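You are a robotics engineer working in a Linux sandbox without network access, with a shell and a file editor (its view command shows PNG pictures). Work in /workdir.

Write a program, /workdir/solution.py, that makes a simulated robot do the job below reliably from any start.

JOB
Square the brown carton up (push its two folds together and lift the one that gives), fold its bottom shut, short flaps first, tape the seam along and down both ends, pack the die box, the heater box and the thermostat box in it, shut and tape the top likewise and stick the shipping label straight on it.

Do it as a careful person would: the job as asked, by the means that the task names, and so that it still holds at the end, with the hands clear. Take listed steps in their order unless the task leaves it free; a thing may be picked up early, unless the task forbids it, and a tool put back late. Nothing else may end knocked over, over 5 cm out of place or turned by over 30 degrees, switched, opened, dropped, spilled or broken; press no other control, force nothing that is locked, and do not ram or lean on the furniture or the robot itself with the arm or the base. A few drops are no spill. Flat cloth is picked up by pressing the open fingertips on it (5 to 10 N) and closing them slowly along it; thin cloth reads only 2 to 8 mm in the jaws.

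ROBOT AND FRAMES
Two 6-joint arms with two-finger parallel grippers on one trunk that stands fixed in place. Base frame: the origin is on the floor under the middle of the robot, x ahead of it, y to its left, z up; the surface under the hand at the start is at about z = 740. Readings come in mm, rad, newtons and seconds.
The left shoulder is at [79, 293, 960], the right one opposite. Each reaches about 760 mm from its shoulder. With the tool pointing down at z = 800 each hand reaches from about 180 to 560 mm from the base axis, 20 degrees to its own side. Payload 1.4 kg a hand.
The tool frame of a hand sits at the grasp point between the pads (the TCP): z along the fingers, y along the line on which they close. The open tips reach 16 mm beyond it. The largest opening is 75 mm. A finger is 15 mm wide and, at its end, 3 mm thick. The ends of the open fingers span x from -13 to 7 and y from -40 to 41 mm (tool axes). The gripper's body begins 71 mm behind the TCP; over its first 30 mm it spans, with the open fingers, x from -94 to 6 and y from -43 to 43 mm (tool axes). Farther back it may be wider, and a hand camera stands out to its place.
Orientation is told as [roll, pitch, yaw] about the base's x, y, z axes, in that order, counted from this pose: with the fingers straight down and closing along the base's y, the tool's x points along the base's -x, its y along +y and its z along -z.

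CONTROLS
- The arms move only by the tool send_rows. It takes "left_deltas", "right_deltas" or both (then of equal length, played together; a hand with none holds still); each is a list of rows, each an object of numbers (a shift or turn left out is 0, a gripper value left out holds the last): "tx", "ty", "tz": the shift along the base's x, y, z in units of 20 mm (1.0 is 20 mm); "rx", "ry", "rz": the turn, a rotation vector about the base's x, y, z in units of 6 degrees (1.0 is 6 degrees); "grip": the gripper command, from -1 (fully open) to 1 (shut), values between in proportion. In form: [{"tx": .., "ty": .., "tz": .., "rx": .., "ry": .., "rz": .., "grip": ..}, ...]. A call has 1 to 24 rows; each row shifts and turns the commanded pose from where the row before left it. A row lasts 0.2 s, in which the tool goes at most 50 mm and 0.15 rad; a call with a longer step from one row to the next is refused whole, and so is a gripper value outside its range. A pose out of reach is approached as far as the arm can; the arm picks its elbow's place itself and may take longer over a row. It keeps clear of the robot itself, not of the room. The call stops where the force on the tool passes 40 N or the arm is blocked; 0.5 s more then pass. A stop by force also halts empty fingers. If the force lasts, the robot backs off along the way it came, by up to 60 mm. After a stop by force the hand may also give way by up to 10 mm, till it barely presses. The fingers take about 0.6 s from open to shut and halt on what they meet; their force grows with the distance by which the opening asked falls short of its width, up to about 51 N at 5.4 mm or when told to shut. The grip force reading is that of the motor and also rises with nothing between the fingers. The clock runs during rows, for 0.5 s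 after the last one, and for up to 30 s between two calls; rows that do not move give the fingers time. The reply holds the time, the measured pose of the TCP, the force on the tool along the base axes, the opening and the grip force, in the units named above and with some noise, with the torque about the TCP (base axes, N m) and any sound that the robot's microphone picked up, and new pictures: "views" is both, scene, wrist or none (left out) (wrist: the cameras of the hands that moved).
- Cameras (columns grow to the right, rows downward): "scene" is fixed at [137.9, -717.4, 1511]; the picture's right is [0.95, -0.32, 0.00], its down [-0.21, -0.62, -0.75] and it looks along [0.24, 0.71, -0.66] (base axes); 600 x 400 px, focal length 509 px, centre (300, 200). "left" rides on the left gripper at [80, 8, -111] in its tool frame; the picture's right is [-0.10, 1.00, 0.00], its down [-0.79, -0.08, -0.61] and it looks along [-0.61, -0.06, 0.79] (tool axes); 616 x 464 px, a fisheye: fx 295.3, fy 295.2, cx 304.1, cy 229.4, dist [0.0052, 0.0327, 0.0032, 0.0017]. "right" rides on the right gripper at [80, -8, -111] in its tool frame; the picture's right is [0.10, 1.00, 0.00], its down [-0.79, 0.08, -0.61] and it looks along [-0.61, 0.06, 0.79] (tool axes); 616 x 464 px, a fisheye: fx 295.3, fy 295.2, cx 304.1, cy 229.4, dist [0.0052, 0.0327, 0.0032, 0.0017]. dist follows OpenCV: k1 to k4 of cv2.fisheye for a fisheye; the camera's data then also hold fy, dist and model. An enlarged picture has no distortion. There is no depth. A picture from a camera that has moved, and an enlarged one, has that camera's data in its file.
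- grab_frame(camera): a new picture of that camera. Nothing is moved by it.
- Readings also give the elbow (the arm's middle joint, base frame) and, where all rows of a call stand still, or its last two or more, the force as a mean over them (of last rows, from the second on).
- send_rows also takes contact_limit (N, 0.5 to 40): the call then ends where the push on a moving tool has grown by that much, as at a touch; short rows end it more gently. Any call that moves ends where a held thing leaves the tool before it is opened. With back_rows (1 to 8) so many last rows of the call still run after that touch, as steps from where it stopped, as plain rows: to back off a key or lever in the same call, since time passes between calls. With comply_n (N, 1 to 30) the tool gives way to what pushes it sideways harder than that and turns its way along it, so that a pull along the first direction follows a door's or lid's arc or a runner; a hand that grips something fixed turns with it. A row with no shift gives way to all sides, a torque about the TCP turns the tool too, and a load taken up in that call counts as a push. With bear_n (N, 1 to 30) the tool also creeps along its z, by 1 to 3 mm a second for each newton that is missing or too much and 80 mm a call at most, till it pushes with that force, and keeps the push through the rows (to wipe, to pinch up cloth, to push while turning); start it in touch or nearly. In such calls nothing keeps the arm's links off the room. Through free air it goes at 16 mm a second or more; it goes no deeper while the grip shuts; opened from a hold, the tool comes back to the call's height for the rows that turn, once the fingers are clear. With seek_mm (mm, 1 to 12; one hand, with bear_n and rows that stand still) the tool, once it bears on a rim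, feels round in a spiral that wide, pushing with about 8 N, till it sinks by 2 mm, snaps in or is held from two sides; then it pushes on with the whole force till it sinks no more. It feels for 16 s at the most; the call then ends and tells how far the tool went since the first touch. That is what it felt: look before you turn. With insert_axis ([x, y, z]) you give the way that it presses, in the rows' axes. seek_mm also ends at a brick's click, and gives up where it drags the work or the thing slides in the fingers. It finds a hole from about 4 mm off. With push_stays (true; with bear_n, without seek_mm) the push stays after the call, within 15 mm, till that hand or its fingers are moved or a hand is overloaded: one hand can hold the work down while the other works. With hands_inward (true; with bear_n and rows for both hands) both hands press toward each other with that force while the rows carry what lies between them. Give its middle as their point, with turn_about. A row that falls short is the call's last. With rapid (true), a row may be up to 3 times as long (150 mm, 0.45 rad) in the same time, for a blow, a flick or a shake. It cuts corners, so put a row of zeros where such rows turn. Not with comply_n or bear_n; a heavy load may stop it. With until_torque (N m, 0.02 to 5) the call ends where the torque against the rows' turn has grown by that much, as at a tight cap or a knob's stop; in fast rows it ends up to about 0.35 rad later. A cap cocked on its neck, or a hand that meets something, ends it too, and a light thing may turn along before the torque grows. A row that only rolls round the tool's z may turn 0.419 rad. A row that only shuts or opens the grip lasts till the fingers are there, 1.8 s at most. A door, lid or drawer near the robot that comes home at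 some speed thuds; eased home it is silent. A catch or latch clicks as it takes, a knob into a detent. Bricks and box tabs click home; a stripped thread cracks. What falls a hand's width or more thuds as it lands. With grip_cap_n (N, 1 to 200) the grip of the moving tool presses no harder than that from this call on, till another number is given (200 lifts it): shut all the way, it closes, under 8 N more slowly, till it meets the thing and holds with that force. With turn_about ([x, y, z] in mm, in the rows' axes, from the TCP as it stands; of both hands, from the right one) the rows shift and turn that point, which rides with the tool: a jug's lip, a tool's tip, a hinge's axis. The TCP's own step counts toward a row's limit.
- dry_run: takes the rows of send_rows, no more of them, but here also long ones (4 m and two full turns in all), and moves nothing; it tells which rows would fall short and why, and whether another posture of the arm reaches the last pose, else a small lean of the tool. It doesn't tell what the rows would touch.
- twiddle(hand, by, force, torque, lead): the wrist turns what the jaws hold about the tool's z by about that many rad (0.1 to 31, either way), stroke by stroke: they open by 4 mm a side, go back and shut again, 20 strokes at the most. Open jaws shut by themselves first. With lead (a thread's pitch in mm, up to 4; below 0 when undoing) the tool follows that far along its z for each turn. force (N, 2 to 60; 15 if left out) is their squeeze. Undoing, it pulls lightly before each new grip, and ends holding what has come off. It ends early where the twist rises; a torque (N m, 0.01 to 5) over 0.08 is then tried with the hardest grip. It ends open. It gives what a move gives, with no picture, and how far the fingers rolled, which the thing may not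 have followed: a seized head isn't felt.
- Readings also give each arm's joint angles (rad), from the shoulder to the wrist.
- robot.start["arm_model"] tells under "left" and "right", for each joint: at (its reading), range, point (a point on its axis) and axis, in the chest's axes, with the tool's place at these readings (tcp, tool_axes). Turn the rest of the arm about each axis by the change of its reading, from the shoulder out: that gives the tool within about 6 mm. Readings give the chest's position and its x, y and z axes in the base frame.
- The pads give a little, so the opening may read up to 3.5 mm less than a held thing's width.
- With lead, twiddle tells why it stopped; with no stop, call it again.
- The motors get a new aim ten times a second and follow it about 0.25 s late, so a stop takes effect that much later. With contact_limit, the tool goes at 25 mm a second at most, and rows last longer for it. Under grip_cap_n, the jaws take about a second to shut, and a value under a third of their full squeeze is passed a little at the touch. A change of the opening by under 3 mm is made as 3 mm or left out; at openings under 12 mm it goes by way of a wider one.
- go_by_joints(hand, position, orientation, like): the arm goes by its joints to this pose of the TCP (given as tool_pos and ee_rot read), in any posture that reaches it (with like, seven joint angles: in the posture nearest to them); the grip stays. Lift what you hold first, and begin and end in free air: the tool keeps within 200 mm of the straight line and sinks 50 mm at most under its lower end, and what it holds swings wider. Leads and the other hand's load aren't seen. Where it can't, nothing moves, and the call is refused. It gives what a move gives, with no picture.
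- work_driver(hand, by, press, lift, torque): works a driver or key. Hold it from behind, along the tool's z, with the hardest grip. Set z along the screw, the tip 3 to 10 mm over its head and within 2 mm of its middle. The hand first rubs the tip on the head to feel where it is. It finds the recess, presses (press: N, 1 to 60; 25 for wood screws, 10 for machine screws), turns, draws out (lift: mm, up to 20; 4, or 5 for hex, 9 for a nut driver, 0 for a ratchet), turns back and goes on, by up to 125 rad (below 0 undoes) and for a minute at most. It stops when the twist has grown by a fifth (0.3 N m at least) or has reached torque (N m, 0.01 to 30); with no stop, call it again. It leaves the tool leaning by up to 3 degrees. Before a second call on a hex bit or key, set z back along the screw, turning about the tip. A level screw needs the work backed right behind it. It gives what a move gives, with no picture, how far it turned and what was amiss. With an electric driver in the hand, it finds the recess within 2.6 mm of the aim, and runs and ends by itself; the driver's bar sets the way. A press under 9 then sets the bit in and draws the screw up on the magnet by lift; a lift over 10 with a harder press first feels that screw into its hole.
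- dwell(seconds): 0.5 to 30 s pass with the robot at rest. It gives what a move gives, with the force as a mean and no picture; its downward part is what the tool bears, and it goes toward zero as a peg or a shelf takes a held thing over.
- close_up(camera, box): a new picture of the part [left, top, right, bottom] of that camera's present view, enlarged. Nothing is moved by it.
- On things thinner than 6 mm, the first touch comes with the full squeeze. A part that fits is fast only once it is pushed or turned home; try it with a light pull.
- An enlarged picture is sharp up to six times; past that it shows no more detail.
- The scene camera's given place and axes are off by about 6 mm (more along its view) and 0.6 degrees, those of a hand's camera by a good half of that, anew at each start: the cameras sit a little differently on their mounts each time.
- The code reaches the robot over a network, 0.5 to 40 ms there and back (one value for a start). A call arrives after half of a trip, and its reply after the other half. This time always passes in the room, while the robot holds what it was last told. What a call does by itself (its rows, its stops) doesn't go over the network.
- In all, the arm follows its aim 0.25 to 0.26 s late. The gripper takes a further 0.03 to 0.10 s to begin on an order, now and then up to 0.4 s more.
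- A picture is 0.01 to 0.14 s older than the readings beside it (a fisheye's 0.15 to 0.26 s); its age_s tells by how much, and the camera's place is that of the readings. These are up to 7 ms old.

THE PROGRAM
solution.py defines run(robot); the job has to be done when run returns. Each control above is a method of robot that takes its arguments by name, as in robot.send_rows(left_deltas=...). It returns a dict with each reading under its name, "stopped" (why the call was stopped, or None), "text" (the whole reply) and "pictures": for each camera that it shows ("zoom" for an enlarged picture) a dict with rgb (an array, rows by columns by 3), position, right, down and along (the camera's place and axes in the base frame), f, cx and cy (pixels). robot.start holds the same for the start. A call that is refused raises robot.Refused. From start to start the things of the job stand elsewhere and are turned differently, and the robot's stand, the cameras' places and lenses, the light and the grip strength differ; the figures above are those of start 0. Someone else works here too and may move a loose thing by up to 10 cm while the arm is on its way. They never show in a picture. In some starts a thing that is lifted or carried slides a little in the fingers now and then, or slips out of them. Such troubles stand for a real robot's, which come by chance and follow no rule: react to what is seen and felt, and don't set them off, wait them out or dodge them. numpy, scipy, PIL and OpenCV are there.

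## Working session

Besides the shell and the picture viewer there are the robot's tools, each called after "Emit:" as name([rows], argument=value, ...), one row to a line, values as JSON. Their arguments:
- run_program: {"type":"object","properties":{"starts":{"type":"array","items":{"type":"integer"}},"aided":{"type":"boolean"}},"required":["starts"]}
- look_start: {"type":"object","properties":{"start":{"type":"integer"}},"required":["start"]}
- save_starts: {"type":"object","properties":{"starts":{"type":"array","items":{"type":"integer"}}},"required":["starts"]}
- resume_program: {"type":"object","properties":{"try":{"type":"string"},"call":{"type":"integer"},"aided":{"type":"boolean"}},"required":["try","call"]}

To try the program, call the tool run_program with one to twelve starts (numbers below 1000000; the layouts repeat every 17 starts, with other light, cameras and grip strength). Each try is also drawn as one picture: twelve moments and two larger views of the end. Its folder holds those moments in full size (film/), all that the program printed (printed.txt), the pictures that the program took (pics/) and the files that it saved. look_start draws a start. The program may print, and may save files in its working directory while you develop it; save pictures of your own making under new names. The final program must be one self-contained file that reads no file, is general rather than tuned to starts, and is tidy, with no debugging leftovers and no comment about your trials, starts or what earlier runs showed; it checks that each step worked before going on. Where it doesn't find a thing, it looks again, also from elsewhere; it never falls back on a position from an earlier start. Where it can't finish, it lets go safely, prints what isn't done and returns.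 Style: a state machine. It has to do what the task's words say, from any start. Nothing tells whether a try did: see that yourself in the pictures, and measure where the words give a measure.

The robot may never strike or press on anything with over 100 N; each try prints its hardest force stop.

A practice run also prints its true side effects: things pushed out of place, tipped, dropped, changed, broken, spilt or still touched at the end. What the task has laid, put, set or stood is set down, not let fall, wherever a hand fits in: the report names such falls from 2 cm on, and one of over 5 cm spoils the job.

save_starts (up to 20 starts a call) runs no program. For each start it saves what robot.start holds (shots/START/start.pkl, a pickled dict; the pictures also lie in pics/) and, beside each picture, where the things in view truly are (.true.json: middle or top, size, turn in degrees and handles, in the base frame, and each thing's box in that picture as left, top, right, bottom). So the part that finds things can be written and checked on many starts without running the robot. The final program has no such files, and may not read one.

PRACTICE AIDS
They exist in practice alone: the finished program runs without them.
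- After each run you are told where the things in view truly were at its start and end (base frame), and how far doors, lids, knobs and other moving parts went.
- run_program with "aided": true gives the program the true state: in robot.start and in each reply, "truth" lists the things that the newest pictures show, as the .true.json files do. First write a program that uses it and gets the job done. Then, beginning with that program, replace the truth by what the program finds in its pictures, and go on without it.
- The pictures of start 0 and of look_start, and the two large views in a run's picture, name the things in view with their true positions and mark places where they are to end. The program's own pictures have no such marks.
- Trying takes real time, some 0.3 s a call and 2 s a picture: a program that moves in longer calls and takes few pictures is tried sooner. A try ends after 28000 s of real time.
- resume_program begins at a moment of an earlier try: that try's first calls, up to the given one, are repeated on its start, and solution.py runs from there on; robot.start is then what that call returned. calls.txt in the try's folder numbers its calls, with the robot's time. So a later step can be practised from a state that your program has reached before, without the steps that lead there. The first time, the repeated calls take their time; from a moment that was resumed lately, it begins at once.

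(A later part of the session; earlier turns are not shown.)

View /workdir/runs/105_start30/film.png

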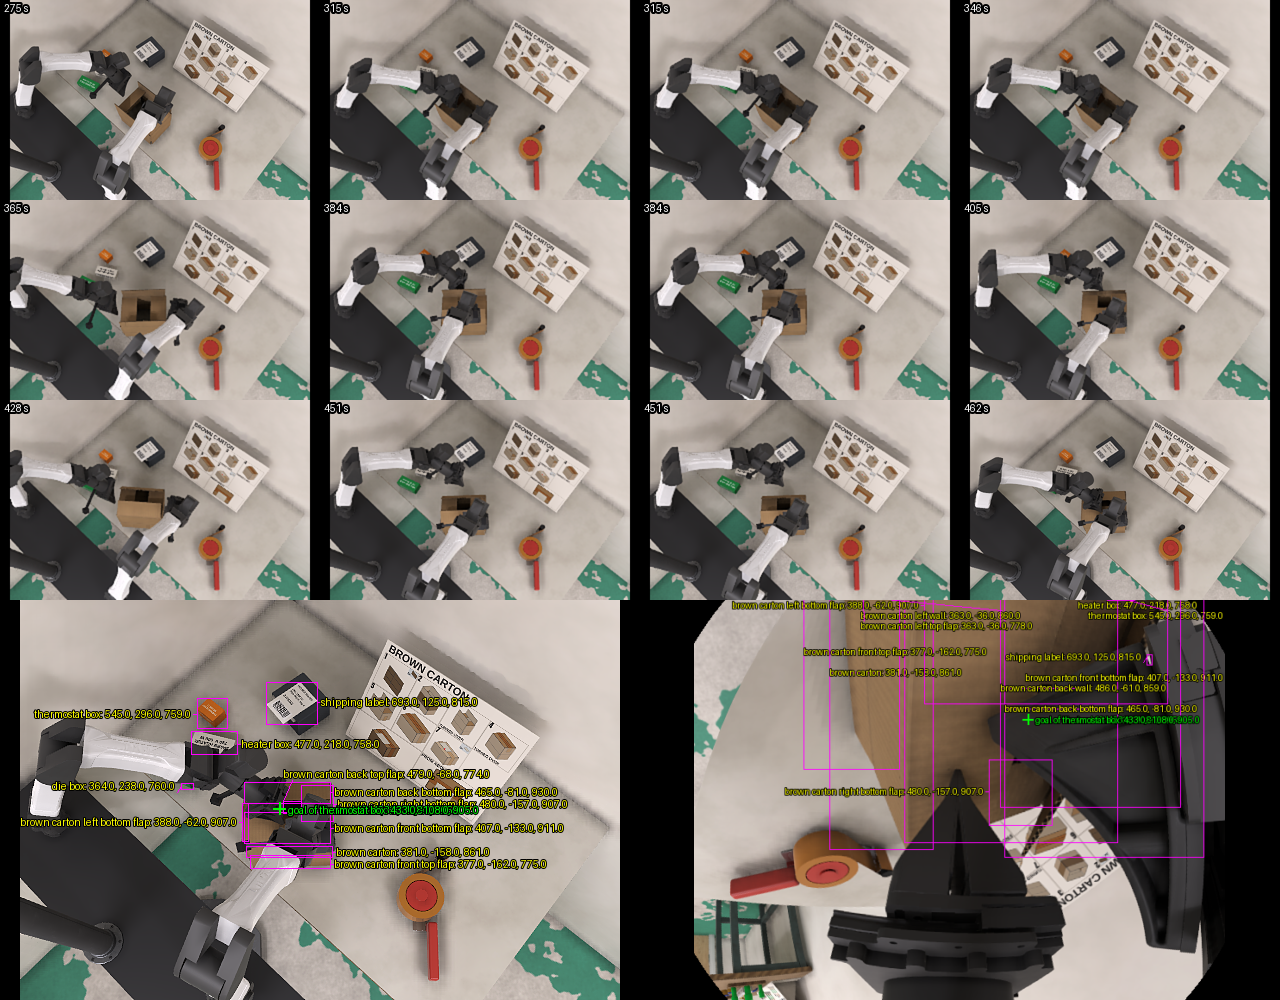

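```bash
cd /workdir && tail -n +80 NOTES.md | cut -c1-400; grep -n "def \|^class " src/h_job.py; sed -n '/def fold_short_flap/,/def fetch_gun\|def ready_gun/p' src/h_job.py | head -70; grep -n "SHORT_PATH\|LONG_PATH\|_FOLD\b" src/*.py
```

```text
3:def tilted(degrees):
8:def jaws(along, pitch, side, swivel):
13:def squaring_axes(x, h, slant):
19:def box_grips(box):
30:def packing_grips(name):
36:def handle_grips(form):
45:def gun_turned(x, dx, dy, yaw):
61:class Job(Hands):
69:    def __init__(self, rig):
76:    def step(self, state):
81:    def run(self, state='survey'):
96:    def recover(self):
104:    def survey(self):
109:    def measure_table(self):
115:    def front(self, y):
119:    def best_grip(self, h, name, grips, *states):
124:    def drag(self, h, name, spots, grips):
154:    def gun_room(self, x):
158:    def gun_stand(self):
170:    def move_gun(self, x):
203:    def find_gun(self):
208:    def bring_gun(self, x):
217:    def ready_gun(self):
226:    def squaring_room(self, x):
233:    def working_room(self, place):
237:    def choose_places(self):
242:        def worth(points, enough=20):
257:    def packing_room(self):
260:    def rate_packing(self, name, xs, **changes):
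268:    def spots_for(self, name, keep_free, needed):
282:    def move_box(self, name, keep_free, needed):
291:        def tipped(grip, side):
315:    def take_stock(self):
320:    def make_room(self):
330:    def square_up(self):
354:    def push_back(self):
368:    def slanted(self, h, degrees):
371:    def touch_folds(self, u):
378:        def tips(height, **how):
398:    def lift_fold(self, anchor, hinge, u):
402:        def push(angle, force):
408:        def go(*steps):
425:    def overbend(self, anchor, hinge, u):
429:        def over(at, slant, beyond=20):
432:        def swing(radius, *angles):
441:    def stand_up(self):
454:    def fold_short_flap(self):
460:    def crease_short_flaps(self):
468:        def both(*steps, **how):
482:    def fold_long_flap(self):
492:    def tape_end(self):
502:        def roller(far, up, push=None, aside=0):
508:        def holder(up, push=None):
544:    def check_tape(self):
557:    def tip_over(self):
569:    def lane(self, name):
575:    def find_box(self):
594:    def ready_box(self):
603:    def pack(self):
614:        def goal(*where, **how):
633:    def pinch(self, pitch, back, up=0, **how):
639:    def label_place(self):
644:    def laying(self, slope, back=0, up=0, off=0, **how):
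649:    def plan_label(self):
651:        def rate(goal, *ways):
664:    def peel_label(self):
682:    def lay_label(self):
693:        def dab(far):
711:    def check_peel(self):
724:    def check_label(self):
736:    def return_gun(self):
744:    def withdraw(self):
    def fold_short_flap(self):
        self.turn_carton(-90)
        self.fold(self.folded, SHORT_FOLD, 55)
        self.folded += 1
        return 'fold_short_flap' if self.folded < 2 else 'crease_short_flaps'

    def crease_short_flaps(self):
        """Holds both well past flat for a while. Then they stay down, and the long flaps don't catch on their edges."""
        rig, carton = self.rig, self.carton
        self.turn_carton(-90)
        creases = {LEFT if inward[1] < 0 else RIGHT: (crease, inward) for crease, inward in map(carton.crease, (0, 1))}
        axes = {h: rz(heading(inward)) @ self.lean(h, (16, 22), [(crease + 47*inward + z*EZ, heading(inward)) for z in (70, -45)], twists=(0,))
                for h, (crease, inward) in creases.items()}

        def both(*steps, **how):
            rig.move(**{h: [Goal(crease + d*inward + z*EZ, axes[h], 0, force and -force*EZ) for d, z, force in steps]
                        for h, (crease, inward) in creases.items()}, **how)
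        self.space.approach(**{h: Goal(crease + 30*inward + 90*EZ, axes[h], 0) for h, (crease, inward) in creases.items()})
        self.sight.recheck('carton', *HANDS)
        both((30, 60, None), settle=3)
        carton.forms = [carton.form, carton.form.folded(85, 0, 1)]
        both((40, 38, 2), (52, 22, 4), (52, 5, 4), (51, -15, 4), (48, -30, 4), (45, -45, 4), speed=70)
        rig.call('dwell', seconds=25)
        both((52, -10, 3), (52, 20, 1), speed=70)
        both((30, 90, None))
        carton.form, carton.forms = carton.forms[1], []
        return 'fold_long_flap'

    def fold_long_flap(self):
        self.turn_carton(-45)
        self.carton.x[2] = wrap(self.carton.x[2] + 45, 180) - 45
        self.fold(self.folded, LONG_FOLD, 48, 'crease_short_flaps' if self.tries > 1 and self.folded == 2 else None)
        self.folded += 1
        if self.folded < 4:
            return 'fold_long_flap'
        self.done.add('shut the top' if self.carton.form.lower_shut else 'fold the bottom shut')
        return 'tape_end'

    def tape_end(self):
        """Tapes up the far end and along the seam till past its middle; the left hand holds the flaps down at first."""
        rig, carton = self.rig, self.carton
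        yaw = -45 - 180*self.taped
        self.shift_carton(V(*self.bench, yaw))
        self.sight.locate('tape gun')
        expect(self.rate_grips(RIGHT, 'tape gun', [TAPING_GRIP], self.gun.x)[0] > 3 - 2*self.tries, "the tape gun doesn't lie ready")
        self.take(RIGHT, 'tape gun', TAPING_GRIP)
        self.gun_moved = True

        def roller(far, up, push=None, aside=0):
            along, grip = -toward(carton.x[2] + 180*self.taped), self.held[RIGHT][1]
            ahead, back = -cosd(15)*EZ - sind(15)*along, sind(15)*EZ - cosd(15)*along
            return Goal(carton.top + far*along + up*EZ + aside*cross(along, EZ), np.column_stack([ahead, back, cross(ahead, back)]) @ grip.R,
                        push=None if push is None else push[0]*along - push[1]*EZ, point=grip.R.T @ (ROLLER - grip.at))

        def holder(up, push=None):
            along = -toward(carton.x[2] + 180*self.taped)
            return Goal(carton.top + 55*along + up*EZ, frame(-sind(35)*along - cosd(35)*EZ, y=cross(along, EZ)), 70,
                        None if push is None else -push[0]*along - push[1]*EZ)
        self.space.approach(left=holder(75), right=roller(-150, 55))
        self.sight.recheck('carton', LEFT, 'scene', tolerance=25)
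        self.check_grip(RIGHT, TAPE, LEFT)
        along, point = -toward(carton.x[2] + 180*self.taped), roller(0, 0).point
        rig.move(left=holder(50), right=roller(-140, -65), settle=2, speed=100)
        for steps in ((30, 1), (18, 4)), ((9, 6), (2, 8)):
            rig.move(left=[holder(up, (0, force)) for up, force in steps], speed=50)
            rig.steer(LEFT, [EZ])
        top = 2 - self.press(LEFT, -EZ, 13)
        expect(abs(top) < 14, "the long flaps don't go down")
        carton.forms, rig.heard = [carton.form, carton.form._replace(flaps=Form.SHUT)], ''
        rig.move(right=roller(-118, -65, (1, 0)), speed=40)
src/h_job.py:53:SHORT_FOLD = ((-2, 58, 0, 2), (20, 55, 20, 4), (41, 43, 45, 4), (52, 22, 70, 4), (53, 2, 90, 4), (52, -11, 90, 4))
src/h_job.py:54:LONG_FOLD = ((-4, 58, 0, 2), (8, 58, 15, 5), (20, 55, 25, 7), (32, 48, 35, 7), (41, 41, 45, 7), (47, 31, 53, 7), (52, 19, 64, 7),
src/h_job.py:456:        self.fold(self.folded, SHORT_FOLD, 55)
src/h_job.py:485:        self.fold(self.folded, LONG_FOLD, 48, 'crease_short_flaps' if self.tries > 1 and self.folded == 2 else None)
```

```bash
cd /workdir && cat src/b_arm.py
```

```text
class Arm:
    """Kinematics of one arm, and what it takes to make its soft joints arrive.

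    Joint angles are those of the motors; the true arm differs from them by offset, and is shifted as a whole."""
    UPPER, FORE, CRANK, WRIST, HAND = 264.0, math.hypot(245, 60), math.atan2(60, 245), 74.0, V(44, 0, 166.35)
    STIFFNESS = V(80, 80, 80, 10, 10, 10)
    FRICTION = V(6, 21, 19, 21, 17, 17)*1e-3
    TIPS, FINGERS, PALM, HAND_BALLS, LINKS = 8, 26, 36, 41, 16

    def __init__(self, hand, start):
        self.side = 1 if hand == LEFT else -1
        self.base = V(*start['chest position']) + V(60, 300*self.side, 0)
        self.low, self.high = np.delete(start['arm_model'][hand]['range'], 2, axis=0).T
        self.offset, self.shift = np.zeros(6), np.zeros(3)
        self.load, self.held, self.gap, self.restraint = None, np.zeros((0, 4)), 75.0, 1.0
        self.sag, self.drag = np.zeros(6), self.FRICTION.copy()
        self.doubt = np.array([np.diag([10e-3, 0.3*f])**2 for f in self.FRICTION])

    def rest(self, q):
        """Takes this posture as both wanted and commanded."""
        self.q = self.believed = self.seen = self.command = q
        self.lean, self.effort, self.trim = np.zeros((3, 6))

    def plane(self, azimuth):
        c, s = np.cos(azimuth)[..., None], np.sin(azimuth)[..., None]
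        return c*EX + s*EY, c*EY - s*EX

    def chain(self, q):
        """Shoulder, elbow, knuckle, wrist and TCP, the tool's axes and the six joint axes."""
        q = (q + self.offset)[..., None]
        out, left = self.plane(-self.side*q[..., 0, 0])

        def link(angle):
            return np.sin(angle)*out + np.cos(angle)*EZ
        pitch = q[..., 1:4, :].sum(-2)
        shoulder = self.base + self.shift + 20*out
        elbow = shoulder + self.UPPER*link(q[..., 1, :])
        knuckle = elbow + self.FORE*link(q[..., 1, :] + q[..., 2, :] - self.CRANK)
        wrist = knuckle + self.WRIST*link(pitch)
        back = link(pitch + math.pi/2)
        z = np.sin(q[..., 4, :])*link(pitch) - self.side*np.cos(q[..., 4, :])*left
        x = np.cos(q[..., 5, :])*back - self.side*np.sin(q[..., 5, :])*cross(z, back)
        tcp = wrist + self.HAND[0]*x + self.HAND[2]*z
        axes = [-self.side*EZ + 0*z, left, left, left, -self.side*back, -self.side*z]
        return np.stack([shoulder, elbow, knuckle, wrist, tcp], -2), np.stack([x, cross(z, x), z], -1), np.stack(axes, -2)

    def pose(self, q):
        points, R, _ = self.chain(q)
        return points[..., 4, :], R

    def solve(self, p, R):
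        """Joint angles for poses of the TCP, and by how many degrees they are within reach."""
        x, z = R[..., 0], R[..., 2]
        wrist = p - R @ self.HAND - self.base - self.shift
        azimuth = np.arctan2(wrist[..., 1], wrist[..., 0])
        out, left = self.plane(azimuth)
        pitch = (np.arctan2(dot(z, out), z[..., 2]) + 1) % (2*math.pi) - 1
        back = np.cos(pitch)[..., None]*out - np.sin(pitch)[..., None]*EZ
        a, b = dot(wrist, out) - 20 - self.WRIST*np.sin(pitch), wrist[..., 2] - self.WRIST*np.cos(pitch)
        bend = np.arccos(np.clip((a*a + b*b - self.UPPER**2 - self.FORE**2)/(2*self.UPPER*self.FORE), -1, 1))
        lift = np.arctan2(a, b) - np.arctan2(self.FORE*np.sin(bend), self.UPPER + self.FORE*np.cos(bend))
        q = np.stack([-self.side*azimuth, lift, bend + self.CRANK, pitch - lift - bend - self.CRANK,
                      np.arccos(np.clip(-self.side*dot(z, left), -1, 1)),
                      -self.side*np.arctan2(dot(cross(back, x), z), dot(back, x))], -1) - self.offset
        return q, self.margin(q) - np.maximum(0, np.hypot(a, b) - self.UPPER - self.FORE)

    def margin(self, q):
        """Degrees to the joints' ends, to the stretched elbow and to the wrist over the shoulder."""
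        lift, bend, pitch = q[..., 1], q[..., 2] - self.CRANK, q[..., 1:4].sum(-1)
        reach = 20 + self.UPPER*np.sin(lift) + self.FORE*np.sin(lift + bend) + self.WRIST*np.sin(pitch)
        ends = np.degrees(np.minimum(q - self.low, self.high - q).min(-1))
        return np.minimum(np.minimum(ends, np.degrees(bend) - 15), (reach - 90)/3)

    def levers(self, q, point):
        """How a point of the tool moves with each joint."""
        points, R, axes = self.chain(q)
        return cross(axes, points[4] + R @ point - np.vstack([self.base, points[[0, 1, 2, 3, 3]]]))

    def windup(self, q, force, point):
        """How far the joints must be wound up to bear the load and exert this force at a point of the tool.

        It is kept short of the lag at which the robot takes the arm to be blocked."""
        torque = self.levers(q, point) @ force
        if self.load is not None:
            torque = torque + self.load[0]*self.levers(q, self.load[1])[:, 2]
        wound = torque/1000/self.STIFFNESS + self.trim
        return wound/max(1, norm(wound @ self.levers(q, TCP))/(6.8*norm(force) if norm(force) > 7 else 48/self.restraint))

    def aim(self, q, effort):
        """The posture to command so that the joints come to q."""
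        self.lean = np.clip(self.lean + (q - self.believed)/0.004, -1, 1)
        self.q = self.believed = q
        self.effort = effort
        self.command = np.clip(q + self.sag + self.lean*self.drag + effort, self.low + 0.01, self.high - 0.01)
        self.command[2] = max(self.command[2], self.CRANK + 0.1)
        return self.command

    def observe(self, q):
        """In free air: learns each joint's sag and friction (a Kalman filter) from where it came to rest."""
        moved, wound = q - self.seen, self.command - q - self.effort
        for j in range(6):
            P = self.doubt[j] + np.diag([2e-3 + 0.01*min(1.0, norm(moved)), 3e-4])**2
            if abs(self.lean[j]) > 0.95 and moved[j]*self.lean[j] > 0.006:
                H = V(1, np.sign(self.lean[j]))
                gain = P @ H/(H @ P @ H + 4e-3**2)
                step = gain*np.clip(wound[j] - self.sag[j] - H[1]*self.drag[j], -0.04, 0.04)
                self.sag[j] += step[0]
                self.drag[j] = np.clip(self.drag[j] + step[1], 0.4*self.FRICTION[j], 2*self.FRICTION[j])
                P = P - np.outer(gain, H @ P)
            self.doubt[j] = P
        self.sag = np.clip(self.sag, wound - 1.2*self.drag, wound + 1.2*self.drag)
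        self.lean = np.clip((wound - self.sag)/self.drag, -1, 1)
        self.believed = self.seen = q

    def steer(self, q, normals, point, gain):
        """In touch: winds the joints up against the error that lies across these directions."""
        error = self.q - q
        if len(normals):
            N = self.levers(self.q, point) @ np.array(normals).T
            give = N/self.STIFFNESS[:, None]
            error = error - give @ np.linalg.solve(N.T @ give, N.T @ error)
        self.trim = self.trim + gain*error

    @staticmethod
    def hand_balls(gap):
        """Balls that cover the hand, as centres in the tool's axes and radii; the fingertips come first."""
        fingers = [(x, s*(gap/2 + r - 1), z, r) for z, xs, r in (
            (12, (-3, 2), 4), (-2, (-11, 0), 6), (-18, (-22, -2), 8), (-35, (-38, -21, -4), 10), (-53, (-72, -50, -28, -7), 13))
            for x in xs for s in (-1, 1)]
        body = [(x, y, -84, 14) for x in (-80, -56, -32, -8) for y in (-29, 29)] + [(-80, 0, -84, 14), (-8, 0, -84, 14)]
        return np.array(fingers + body + [(-44, 0, -115, 31), (-44, 0, -145, 33), (20, 0, -115, 10), (50, 0, -120, 10), (90, 0, -121, 20)])

    def spheres(self, q, gap=None):
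        """Centres and radii of balls that cover the hand, what it holds and the arm."""
        local = np.vstack([self.hand_balls(self.gap if gap is None else gap), self.held])
        points, R, axes = self.chain(q)
        shoulder, elbow, knuckle, wrist, tcp = (points[..., k, :] for k in range(5))
        crank = elbow + 60*unit(cross(knuckle - elbow, axes[..., 2, :]))
        out, up = self.side*axes[..., 4, :], (knuckle - wrist)/self.WRIST
        links = [wrist, wrist + 45*out] + [wrist + 74*out + 18*(a*up + b*axes[..., 3, :]) for a in (-1, 1) for b in (-1, 1)]
        links += [knuckle + s*(crank - knuckle) for s in (0, 0.25, 0.5, 0.75, 1)]
        links += [elbow + s*(shoulder - elbow) for s in (0, 0.25, 0.5, 0.75, 1)]
        centres = np.concatenate([tcp[..., None, :] + local[:, :3] @ np.swapaxes(R, -1, -2), np.stack(links, -2)], -2)
        return centres, np.concatenate([local[:, 3], [38, 34, 16, 16, 16, 16, 42, 38, 38, 45, 50, 48, 40, 40, 40, 45]])


class Goal:
    """Where a point of the tool is to go, with the tool's axes and the opening; any push means that it touches."""

    def __init__(self, at=None, R=None, gap=None, push=None, point=TIP, q=None):
        self.at, self.R, self.gap, self.point, self.q = at, R, gap, point, q
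        self.touch = push is not None
        self.push = push if self.touch else np.zeros(3)


class Rig:
    """Both arms: turns goals into rows and keeps the readings."""

    def __init__(self, robot):
        self.robot, self.now, self.heard = robot, robot.start, ''
        self.arm, self.nominal = ({h: Arm(h, robot.start) for h in HANDS} for _ in range(2))
        self.sent, self.adrift, self.berth = {}, set(), 0
        for h in HANDS:
            self.rest(h)

    def rest(self, h):
        self.arm[h].rest(self.joints(h))
        self.sent[h] = self.reading(h)

    def realign(self):
        """After a stop the commanded pose isn't known for sure; a move by the joints, in free air, sets it anew."""
        for h in sorted(self.adrift):
            self.adrift.remove(h)
            p, R = self.sent[h]
            self.call('go_by_joints', hand=h, position=p.tolist(), orientation=Rotation.from_matrix(R @ DOWN).as_euler('xyz').tolist(),
                      like=list(self.now[h + '_joint angles']))
            self.arm[h].observe(self.joints(h))

    def call(self, name, **arguments):
        try:
            reply = getattr(self.robot, name)(**arguments)
        except self.robot.Refused as why:
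            raise Trouble(f'the robot refused: {why}') from why
        if 'left_tool_pos' in reply:
            self.now = reply
        self.heard += ''.join(line for line in reply['text'].split('\n') if line.startswith('heard'))
        return reply

    def reading(self, h):
        return V(*self.now[h + '_tool_pos']), Rotation.from_euler('xyz', self.now[h + '_ee_rot']).as_matrix() @ DOWN

    def joints(self, h):
        return self.nominal[h].solve(*self.reading(h))[0]

    def pose(self, h):
        return self.arm[h].pose(self.joints(h))

    def where(self, h, point=TIP):
        p, R = self.pose(h)
        return p + R @ point

    def wanted(self, h, point=TIP):
        p, R = self.arm[h].pose(self.arm[h].q)
        return p + R @ point, R

    def lag(self, h, point=TIP):
        return self.where(h, point) - self.wanted(h, point)[0]

    def force(self, h):
        return V(*self.now[h + '_contact_force'])

    def gap(self, h):
        return self.now[h + '_finger_gap']

    def leg(self, h, goal, speed, turn):
        """Number of rows to a goal, and the joints as a function of the share of the way."""
        arm = self.arm[h]
        q0, (p0, R0) = arm.q, self.wanted(h, goal.point)
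        if goal.q is not None:
            p, R = arm.pose(q0 + np.linspace(0, 1, 6)[:, None]*(goal.q - q0))
            way = np.linalg.norm(np.diff(p + R @ goal.point, axis=0), axis=1).max()*5
            swing = max(norm(log_rot(b @ a.T)) for a, b in zip(R, R[1:]))*5
            return max(way/speed, math.degrees(max(swing, np.abs(goal.q - q0).max()/1.5))/turn)/0.2, lambda s: q0 + s*(goal.q - q0)
        shift = np.zeros(3) if goal.at is None else goal.at - p0
        swing = np.zeros(3) if goal.R is None else log_rot(goal.R @ R0.T)

        def joints(s):
            R = exp_rot(s*swing) @ R0
            q, margin = arm.solve(p0 + s*shift - R @ goal.point, R)
            self.margin = min(self.margin, margin)
            return np.clip(q, arm.low + 0.02, arm.high - 0.02)
        return max(norm(shift)/speed, math.degrees(norm(swing))/turn)/0.2, joints

    def move(self, speed=230, turn=40, hold=0, settle=0, cap=None, **ways):
        """Moves the named hands through their goals, in step; with settle, till they are that near (mm)."""
        ways = {h: w if isinstance(w, list) else [w] for h, w in ways.items() if w}
        rows = {h: [] for h in ways}
        self.margin = 90.0
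        last = max(map(len, ways.values())) - 1
        for k in range(last + 1):
            goals = {h: w[min(k, len(w) - 1)] for h, w in ways.items()}
            legs = {h: self.leg(h, g, speed, turn) for h, g in goals.items()}
            length = max(leg[0] for leg in legs.values())
            head, tail = [0.5]*int(k == 0 and length > 1.5), [0.6, 0.25]*(k == last)
            steps = head + [1.0]*max(k < last, math.ceil(length - sum(head + tail) - 0.05)) + tail
            effort = {h: self.arm[h].effort for h in ways}
            for h, g in goals.items():
                self.arm[h].trim = self.arm[h].trim*g.touch
            for s in np.cumsum(steps)/sum(steps):
                aims = {}
                for h, g in goals.items():
                    arm, q = self.arm[h], legs[h][1](s)
                    wound = (1 - s)*effort[h] + s*arm.windup(q, g.push, g.point)
                    aims[h] = self.nominal[h].pose(arm.aim(q, wound))
                self.add_rows(rows, aims, goals)
        self.send({h: r + [{'tx': 0.0}]*hold for h, r in rows.items()}, **({'grip_cap_n': cap} if cap else {}))
        free = [h for h, g in goals.items() if not g.touch]
        for h in goals:
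            if h in free and h not in self.adrift:
                self.arm[h].observe(self.joints(h))
            self.arm[h].seen = self.joints(h)
        for _ in range(3*bool(settle)):
            off = {h: Goal(point=goals[h].point) for h in free if norm(self.lag(h, goals[h].point)) > settle}
            if off:
                self.move(**off)

    def steer(self, h, normals=(), point=TIP, gain=0.6):
        self.arm[h].steer(self.joints(h), normals, point, gain)

    def add_rows(self, rows, aims, goals):
        steps = {h: np.concatenate([(p - self.sent[h][0])/20, np.degrees(log_rot(R @ self.sent[h][1].T))/6])
                 for h, (p, R) in aims.items()}
        parts = math.ceil(max(max(norm(s[:3])/2.48, norm(s[3:])/1.42, 1e-6) for s in steps.values()))
        for h, step in steps.items():
            row = dict(zip(('tx', 'ty', 'tz', 'rx', 'ry', 'rz'), map(float, step/parts)))
            if goals[h].gap is not None:
                row['grip'] = float(np.clip(1 - goals[h].gap/37.5, -1, 1))
            rows[h] += [row]*parts
            self.sent[h] = aims[h]

    def send(self, rows, **options):
        for i in range(0, len(next(iter(rows.values()))), 24):
            reply = self.call('send_rows', **{h + '_deltas': r[i:i + 24] for h, r in rows.items()}, **options)
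            for h in HANDS:
                self.arm[h].gap = self.gap(h)
            if reply['stopped'] or 'out of reach' in reply['text']:
                for h in rows:
                    self.arm[h].restraint += 0.15*(f'({h} hand): the arm was blocked' in reply['text'] and self.arm[h].effort.any())
                    self.rest(h)
                self.adrift |= set(rows)
                self.berth += 6*("robot's body" in reply['text'])
                raise Trouble(f"the {' and '.join(rows)} hand was stopped: {reply['stopped'] or 'out of reach'}")
```

```bash
cd /workdir && cat tools/foldstat.py; sed -n 53,60p src/h_job.py; python tools/foldstat.py 95 l | tail -30; grep -h "fold:" runs/102_start8/log.txt | cut -c1-200 | sed -n 1,200p | grep -n "long" | sed -n 1,60p | cut -c1-190
```

```text
import glob,re,sys,numpy as np
for d in sorted(glob.glob('runs/*_start*')):
    if int(d[5:8])<int(sys.argv[1]): continue
    try: L=open(d+'/log.txt').read().split('\n')
    except: continue
    secs=[];cur=None
    for l in L:
        if l.startswith('==='):
            cur=[] if 'fold_long' in l else None
            if cur is not None: secs.append(cur)
        elif cur is not None: cur.append(l)
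    for s in secs:
        rows=[];seen=[];pre=''
        for l in s:
            if 'pic#' in l and ' C[' in l: pre=l
            m=re.search(r'fold:(\d+)<',l)
            if m and m[1] not in seen: seen.append(m[1])
            hs=re.findall(r'\| ([lr]) \[([^\]]*)\] e\[([^\]]*)\] r\d+ F\[([^\]]*)\]',l)
            if m and len(hs)==2 and len(seen)>=3 and len(rows)<4:
                P={h:[np.array(x.split(),float) for x in v] for h,*v in hs}
                h=max(P,key=lambda h:P[h][0][2]); o='l' if h=='r' else 'r'
                yaw=float(re.search(r'y(-?\d+)t',pre)[1]); n=np.array([np.cos(np.radians(yaw+90)),np.sin(np.radians(yaw+90)),0]); n*=np.sign(n@(P[o][0]-P[h][0]))
                z0=912 if '861' in pre else 843
                rows.append(f"{h}({153-(P[o][0]-P[h][0])@n:.0f},{P[h][0][2]-z0:.0f} F{-P[h][2]@n:.0f},{P[h][2][2]:.0f} b{P[o][1]@n:.0f})")
        if rows and (len(sys.argv)<3 or rows[0][0]==sys.argv[2]): print(d[5:].replace('_start','_'),'B' if z0>900 else 'T',' '.join(rows[:3]),'JAM' if any('TROUBLE' in l for l in s) else '')
SHORT_FOLD = ((-2, 58, 0, 2), (20, 55, 20, 4), (41, 43, 45, 4), (52, 22, 70, 4), (53, 2, 90, 4), (52, -11, 90, 4))
LONG_FOLD = ((-4, 58, 0, 2), (8, 58, 15, 5), (20, 55, 25, 7), (32, 48, 35, 7), (41, 41, 45, 7), (47, 31, 53, 7), (52, 19, 64, 7),
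             (53, 4, 90, 6), (53, 2, 90, 9))
PACKING = -137
HAND_RIM = np.vstack([grid(np.linspace(-94, 6, 6), (-43, 43), (-71,)), grid((-94, -44, 6), (-26, 26), (-58,)), grid((-33, 6), (-10, 10), (-22,))])
LANES = {'die box': (1, 42, 44, 16), 'heater box': (1, 40, -21, 2), 'thermostat box': (-1, 65, 3, 7)}


095_8 T l(26,38 F9,7 b-5) l(17,9 F8,17 b-3) JAM
095_8 T l(38,45 F7,7 b-0) l(18,11 F6,15 b6) JAM
095_8 T l(32,41 F8,7 b-1) l(16,11 F6,17 b7) JAM
096_8 T l(32,44 F8,5 b-3) l(17,11 F6,16 b5) JAM
096_8 T l(87,23 F1,1 b-9) l(54,4 F2,23 b-6) JAM
097_8 T l(38,41 F8,4 b-3) l(40,41 F8,2 b-4) l(52,4 F2,16 b-2) 
098_20 B l(44,41 F8,4 b-3) l(53,6 F2,15 b-2) l(21,55 F-1,-2 b-1) 
098_20 T l(39,44 F7,3 b1) l(46,43 F7,2 b0) l(56,5 F1,16 b2) 
098_21 B l(41,44 F6,4 b-6) l(72,45 F2,5 b-10) l(86,4 F-1,16 b-19) 
098_22 B l(43,49 F8,3 b-4) l(60,49 F4,4 b-5) l(84,3 F-3,12 b-18) 
098_23 B l(45,48 F6,3 b-1) l(102,41 F1,2 b-21) l(78,5 F-1,13 b-14) 
098_25 B l(38,47 F8,4 b-4) l(43,46 F9,4 b-4) l(76,46 F3,4 b-7) 
098_27 B l(48,44 F6,3 b-5) l(58,4 F2,13 b-4) l(23,56 F-1,-1 b-2) 
098_27 T l(43,42 F9,4 b-2) l(54,3 F2,17 b-0) l(17,52 F0,-2 b1) 
098_28 B l(45,41 F7,5 b-4) l(56,6 F3,15 b-3) l(19,55 F-2,-1 b-0) 
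098_30 B l(39,47 F8,3 b-3) l(62,47 F3,4 b-5) l(83,3 F-1,16 b-15) 
102_21 B l(27,59 F7,3 b-7) l(36,52 F6,3 b-7) l(43,44 F7,4 b-7) 
102_22 B l(26,61 F8,4 b-5) l(39,51 F7,4 b-5) l(43,46 F6,4 b-5) 
102_30 B l(21,54 F8,4 b-4) l(22,50 F9,5 b-4) l(21,43 F10,5 b-2) JAM
102_30 B l(22,56 F8,4 b-1) l(22,49 F7,4 b0) l(21,41 F8,5 b2) JAM
102_30 B l(21,54 F8,3 b0) l(21,50 F7,4 b0) l(21,42 F8,5 b3) JAM
102_30 B l(23,56 F7,5 b-2) l(24,53 F7,4 b-1) l(31,46 F9,6 b-1) JAM
102_30 B l(75,40 F2,2 b-18) l(91,30 F1,1 b-21) l(91,26 F1,2 b-21) JAM
102_30 B l(66,38 F2,1 b-10) l(69,31 F3,2 b-10) l(70,26 F1,2 b-10) 
102_8 B l(27,55 F7,3 b-3) l(31,51 F6,5 b-3) l(41,46 F5,5 b-3) 
102_8 T l(24,49 F8,3 b-1) l(32,46 F7,5 b-1) l(41,40 F6,6 b-1) 
104_30 B l(23,58 F6,3 b-1) l(23,53 F8,6 b-1) l(23,46 F10,6 b-0) JAM
104_30 B l(25,55 F8,4 b-6) l(31,52 F8,5 b-6) l(43,43 F6,5 b-6) 
105_30 B l(51,52 F9,3 b3) l(69,44 F9,3 b3) l(107,34 F0,2 b0) JAM
105_30 B l(61,54 F2,1 b3) l(68,50 F1,0 b3) l(103,38 F3,4 b-0) JAM
28:[185] t330 fold:1468<fold_long_flap:2074 | r [ 343 -191 1005] e[-1.1 0 3.1] r1 F[ 2 -1 1] g0
29:[186] t333 fold:1468<fold_long_flap:2074 | l [ 488 -61 1003] e[-1.9 3.7 1 ] r1 F[-5 2 -1] g0
30:[189] t335 fold:1471<fold_long_flap:2074 | l [486 -64 896] e[-0.6 -0.6 -0.1] r1 F[-0 -0 1] g0 | r [ 345 -187 967] e[-0.5 -1.2 -2.1] r1 F[ 0 -1 1] g0
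31:[190] t337 fold:1473<fold_long_flap:2074 | l [473 -78 891] e[-1.5 -3.3 -4.5] r1 F[6 3 0] g0 | r [ 384 -156 970] e[6.5 2.3 2.6] r1 F[-5 -5 2] g0
32:[191] t338 fold:1477<fold_long_flap:2074 | l [473 -77 891] e[-1 -2.7 -4.9] r1 F[ 4 3 -1] g0 | r [ 389 -152 963] e[ 3 -1.8 2.6] r1 F[-6 -4 3] g0
33:[192] t339 fold:1477<fold_long_flap:2074 | l [473 -77 891] e[-0.7 -2.3 -4.9] r1 F[ 5 1 -1] g0 | r [ 396 -145 953] e[ 3 -0.9 0.4] r1 F[-6 -3 3] g0
34:[193] t340 fold:1477<fold_long_flap:2074 | l [474 -76 891] e[-0.4 -2 -4.9] r1 F[ 4 -0 -0] g0 | r [ 401 -141 945] e[ 2.9 -0.2 2.2] r1 F[-1 -2 6] g0
35:[194] t342 fold:1477<fold_long_flap:2074 | l [474 -76 891] e[-0.2 -1.7 -5 ] r1 F[ 4 -1 -1] g0 | r [ 405 -137 932] e[3.8 0.6 1.5] r1 F[-2 -1 6] g0
36:[195] t345 fold:1479<fold_long_flap:2074 | l [474 -75 891] e[ 0.3 -0.8 -4.9] r1 F[ 3 -1 -1] g0 | r [ 406 -136 913] e[ 3.7 -0 -0.6] r1 F[-1 -1 14] g0
37:[196] t347 fold:1481<fold_long_flap:2074 | l [490 -61 903] e[-0.3 -1 1.2] r1 F[-5 2 -0] g0 | r [ 386 -148 965] e[-2.6 0.2 -2.1] r1 F[-0 0 -2] g0
38:[197] t348 fold:1482<fold_long_flap:2074 | l [ 494 -62 1002] e[ 3.7 -1.7 0.2] r1 F[-1 0 -1] g0 | r [ 379 -155 1001] e[-2.2 0.2 -1.3] r0 F[ 0 1 -1] g0
39:[200] t355 fold:1468<fold_long_flap:2074 | l [ 492 -58 1003] e[-1.4 2.5 0.7] r0 F[1 1 1] g0 | r [ 350 -189 997] e[ 0.8 0.8 -5.3] r1 F[ 0 -1 2] g0
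40:[204] t357 fold:1471<fold_long_flap:2074 | r [ 354 -181 897] e[1.8 2.4 1.1] r1 F[-1 -1 1] g0
41:[205] t358 fold:1471<fold_long_flap:2074 | l [492 -59 967] e[ 1.6 -0.1 -2.3] r0 F[-2 1 -1] g0 | r [ 353 -183 897] e[0.6 0.9 0.9] r0 F[-2 0 -1] g0
42:[205] t358 fold:1471<fold_long_flap:2074 | l [492 -59 967] e[ 1.6 -0.1 -2.3] r0 F[-2 1 -1] g0 | r [ 353 -183 897] e[0.6 0.9 0.9] r0 F[-2 0 -1] g0
43:[206] t360 fold:1473<fold_long_flap:2074 | l [462 -88 967] e[ 2.7 -0.5 -0.3] r0 F[7 3 3] g0 | r [ 366 -170 899] e[2 2.8 3.2] r1 F[-6 -4 1] g0
44:[207] t361 fold:1477<fold_long_flap:2074 | l [458 -91 963] e[7.9 4 3 ] r1 F[6 3 5] g0 | r [ 366 -171 899] e[2 2.5 3 ] r0 F[-6 -3 2] g0
45:[208] t362 fold:1477<fold_long_flap:2074 | l [451 -98 958] e[7 3.9 4.8] r1 F[4 3 5] g0 | r [ 366 -171 899] e[2.1 1.8 3 ] r0 F[-4 -3 1] g0
46:[209] t364 fold:1477<fold_long_flap:2074 | l [ 441 -105 945] e[1.8 0.4 2.1] r0 F[2 4 6] g0 | r [ 366 -171 899] e[2 1.7 3 ] r0 F[-5 -3 0] g0
47:[210] t365 fold:1477<fold_long_flap:2074 | l [ 442 -109 936] e[ 6.3 -0.1 5.4] r1 F[2 2 6] g0 | r [ 366 -172 899] e[2 1.5 2.7] r0 F[-4 -2 1] g0
48:[211] t368 fold:1479<fold_long_flap:2074 | l [ 452 -107 920] e[16.8 2.7 6.5] r4 F[0 1 8] g0 | r [ 366 -172 898] e[2 0.6 2.4] r0 F[-2 -1 0] g0
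49:[212] t370 fold:1481<fold_long_flap:2074 | l [447 -97 961] e[-0.8 0 -6.5] r1 F[-0 -0 -2] g0 | r [ 349 -188 903] e[ 0.8 -0.7 0.7] r0 F[2 1 0] g0
50:[213] t371 fold:1482<fold_long_flap:2074 | l [455 -89 997] e[-0.7 1.3 -4.9] r1 F[-0 -1 -2] g0 | r [ 351 -188 1005] e[ 2.5 -1 3.4] r1 F[-2 0 -1] g0
69:[616] t975 fold:1468<fold_long_flap:2074 | r [ 355 -194 937] e[2.1 0.5 4.4] r1 F[ 3 -1 2] g0
70:[617] t978 fold:1468<fold_long_flap:2074 | l [493 -62 934] e[-0.3 -0.4 0.5] r1 F[-5 2 -1] g0
71:[621] t981 fold:1471<fold_long_flap:2074 | l [491 -63 827] e[ 1.8 -1.5 -0.2] r1 F[-5 2 1] g0 | r [ 352 -189 902] e[-2 -0.3 1.5] r0 F[ 0 -1 -2] g0
72:[621] t981 fold:1471<fold_long_flap:2074 | l [491 -63 827] e[ 1.8 -1.5 -0.2] r1 F[-5 2 1] g0 | r [ 352 -189 902] e[-2 -0.3 1.5] r0 F[ 0 -1 -2] g0
73:[622] t983 fold:1473<fold_long_flap:2074 | l [472 -76 819] e[-5.7 -4.1 -7.8] r1 F[ 5 1 -2] g0 | r [ 386 -159 897] e[ 0.8 0.9 -0.9] r1 F[-7 -6 2] g0
74:[623] t984 fold:1477<fold_long_flap:2074 | l [473 -76 819] e[-4.9 -3.4 -7.9] r1 F[ 3 3 -1] g0 | r [ 391 -155 894] e[-2.8 -3 3 ] r1 F[-11 -8 9] g0
75:[624] t985 fold:1477<fold_long_flap:2074 | l [473 -75 819] e[-4.5 -3.2 -7.8] r1 F[ 4 0 -2] g0 | r [ 401 -146 884] e[ 0.7 -0.2 -0.5] r0 F[-5 -3 5] g0
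76:[625] t986 fold:1477<fold_long_flap:2074 | l [473 -75 819] e[-4.3 -2.7 -7.7] r1 F[ 4 -0 -2] g0 | r [ 406 -142 874] e[ 1.2 -0.1 0.2] r0 F[-4 -3 5] g0
77:[626] t988 fold:1477<fold_long_flap:2074 | l [474 -75 819] e[-4 -2.4 -7.5] r1 F[ 3 1 -2] g0 | r [ 409 -138 863] e[ 1.3 -0.1 0.7] r0 F[-2 -2 6] g0
78:[627] t991 fold:1479<fold_long_flap:2074 | l [475 -74 820] e[-3 -1.6 -7.2] r1 F[ 2 -2 -1] g0 | r [ 411 -137 844] e[ 1.9 0.4 -0.9] r0 F[ 0 -2 13] g0
79:[628] t993 fold:1481<fold_long_flap:2074 | l [494 -59 836] e[ 1.3 -0.9 2.6] r1 F[-5 1 0] g0 | r [ 393 -150 895] e[-2.3 0.4 -3.3] r1 F[-0 0 -2] g0
80:[629] t994 fold:1482<fold_long_flap:2074 | l [499 -60 942] e[ 5.8 -2 8.6] r2 F[-2 -0 -1] g0 | r [ 387 -156 930] e[-1.1 0.3 -2.7] r1 F[-0 1 -0] g0
81:[632] t1001 fold:1468<fold_long_flap:2074 | l [493 -58 935] e[-1.9 3.5 1.7] r0 F[-0 0 1] g0 | r [ 351 -193 930] e[-1.1 0.9 -2.7] r1 F[-0 -1 2] g0
82:[636] t1004 fold:1471<fold_long_flap:2074 | r [ 362 -189 827] e[ 4.5 -0.7 0.2] r1 F[-0 0 2] g0
83:[637] t1004 fold:1471<fold_long_flap:2074 | r [ 358 -189 826] e[-0.1 -0.8 -0.9] r0 F[-0 0 -1] g0
84:[637] t1004 fold:1471<fold_long_flap:2074 | l [496 -62 898] e[ 2.4 -0.1 -1.7] r0 F[0 0 2] g0 | r [ 358 -189 826] e[-0.1 -0.8 -0.9] r0 F[-0 0 -1] g0
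85:[638] t1006 fold:1473<fold_long_flap:2074 | l [462 -87 892] e[-0.8 3.4 -5.7] r1 F[8 3 3] g0 | r [ 371 -178 828] e[1.1 0 0.6] r0 F[-6 -4 0] g0
86:[639] t1008 fold:1477<fold_long_flap:2074 | l [456 -92 889] e[ 2 6.6 -1.8] r1 F[6 4 5] g0 | r [ 371 -178 828] e[ 1.2 -0.2 0.5] r0 F[-4 -3 1] g0
87:[640] t1009 fold:1477<fold_long_flap:2074 | l [449 -98 883] e[ 1 7.1 -0.8] r1 F[4 4 6] g0 | r [ 371 -178 827] e[ 1.1 -0.3 0.4] r0 F[-6 -2 2] g0
88:[641] t1010 fold:1477<fold_long_flap:2074 | l [ 439 -105 868] e[-4.8 3.5 -5.7] r2 F[3 3 7] g0 | r [ 371 -178 827] e[ 1.1 -0.5 0.4] r0 F[-5 -2 1] g0
89:[642] t1011 fold:1477<fold_long_flap:2074 | l [ 435 -108 856] e[-5.2 4.2 -6.4] r2 F[2 3 7] g0 | r [ 371 -179 827] e[ 1.2 -0.8 0.1] r0 F[-4 -2 0] g0
90:[643] t1014 fold:1479<fold_long_flap:2074 | l [ 434 -107 844] e[-4.7 5.9 -0.7] r2 F[-2 4 14] g0 | r [ 370 -180 827] e[ 0.8 -2 -0.4] r1 F[-3 -0 0] g0
91:[644] t1016 fold:1481<fold_long_flap:2074 | l [ 449 -100 891] e[-3 0.9 -7.5] r1 F[ 0 0 -2] g0 | r [ 354 -195 832] e[ 0.1 -2.8 -0.8] r0 F[2 1 0] g0
92:[645] t1018 fold:1482<fold_long_flap:2074 | l [457 -93 928] e[-2.7 0.7 -5.3] r1 F[ 0 -1 -2] g0 | r [ 356 -195 935] e[ 1.5 -2.6 2.2] r0 F[-1 1 -3] g0
```

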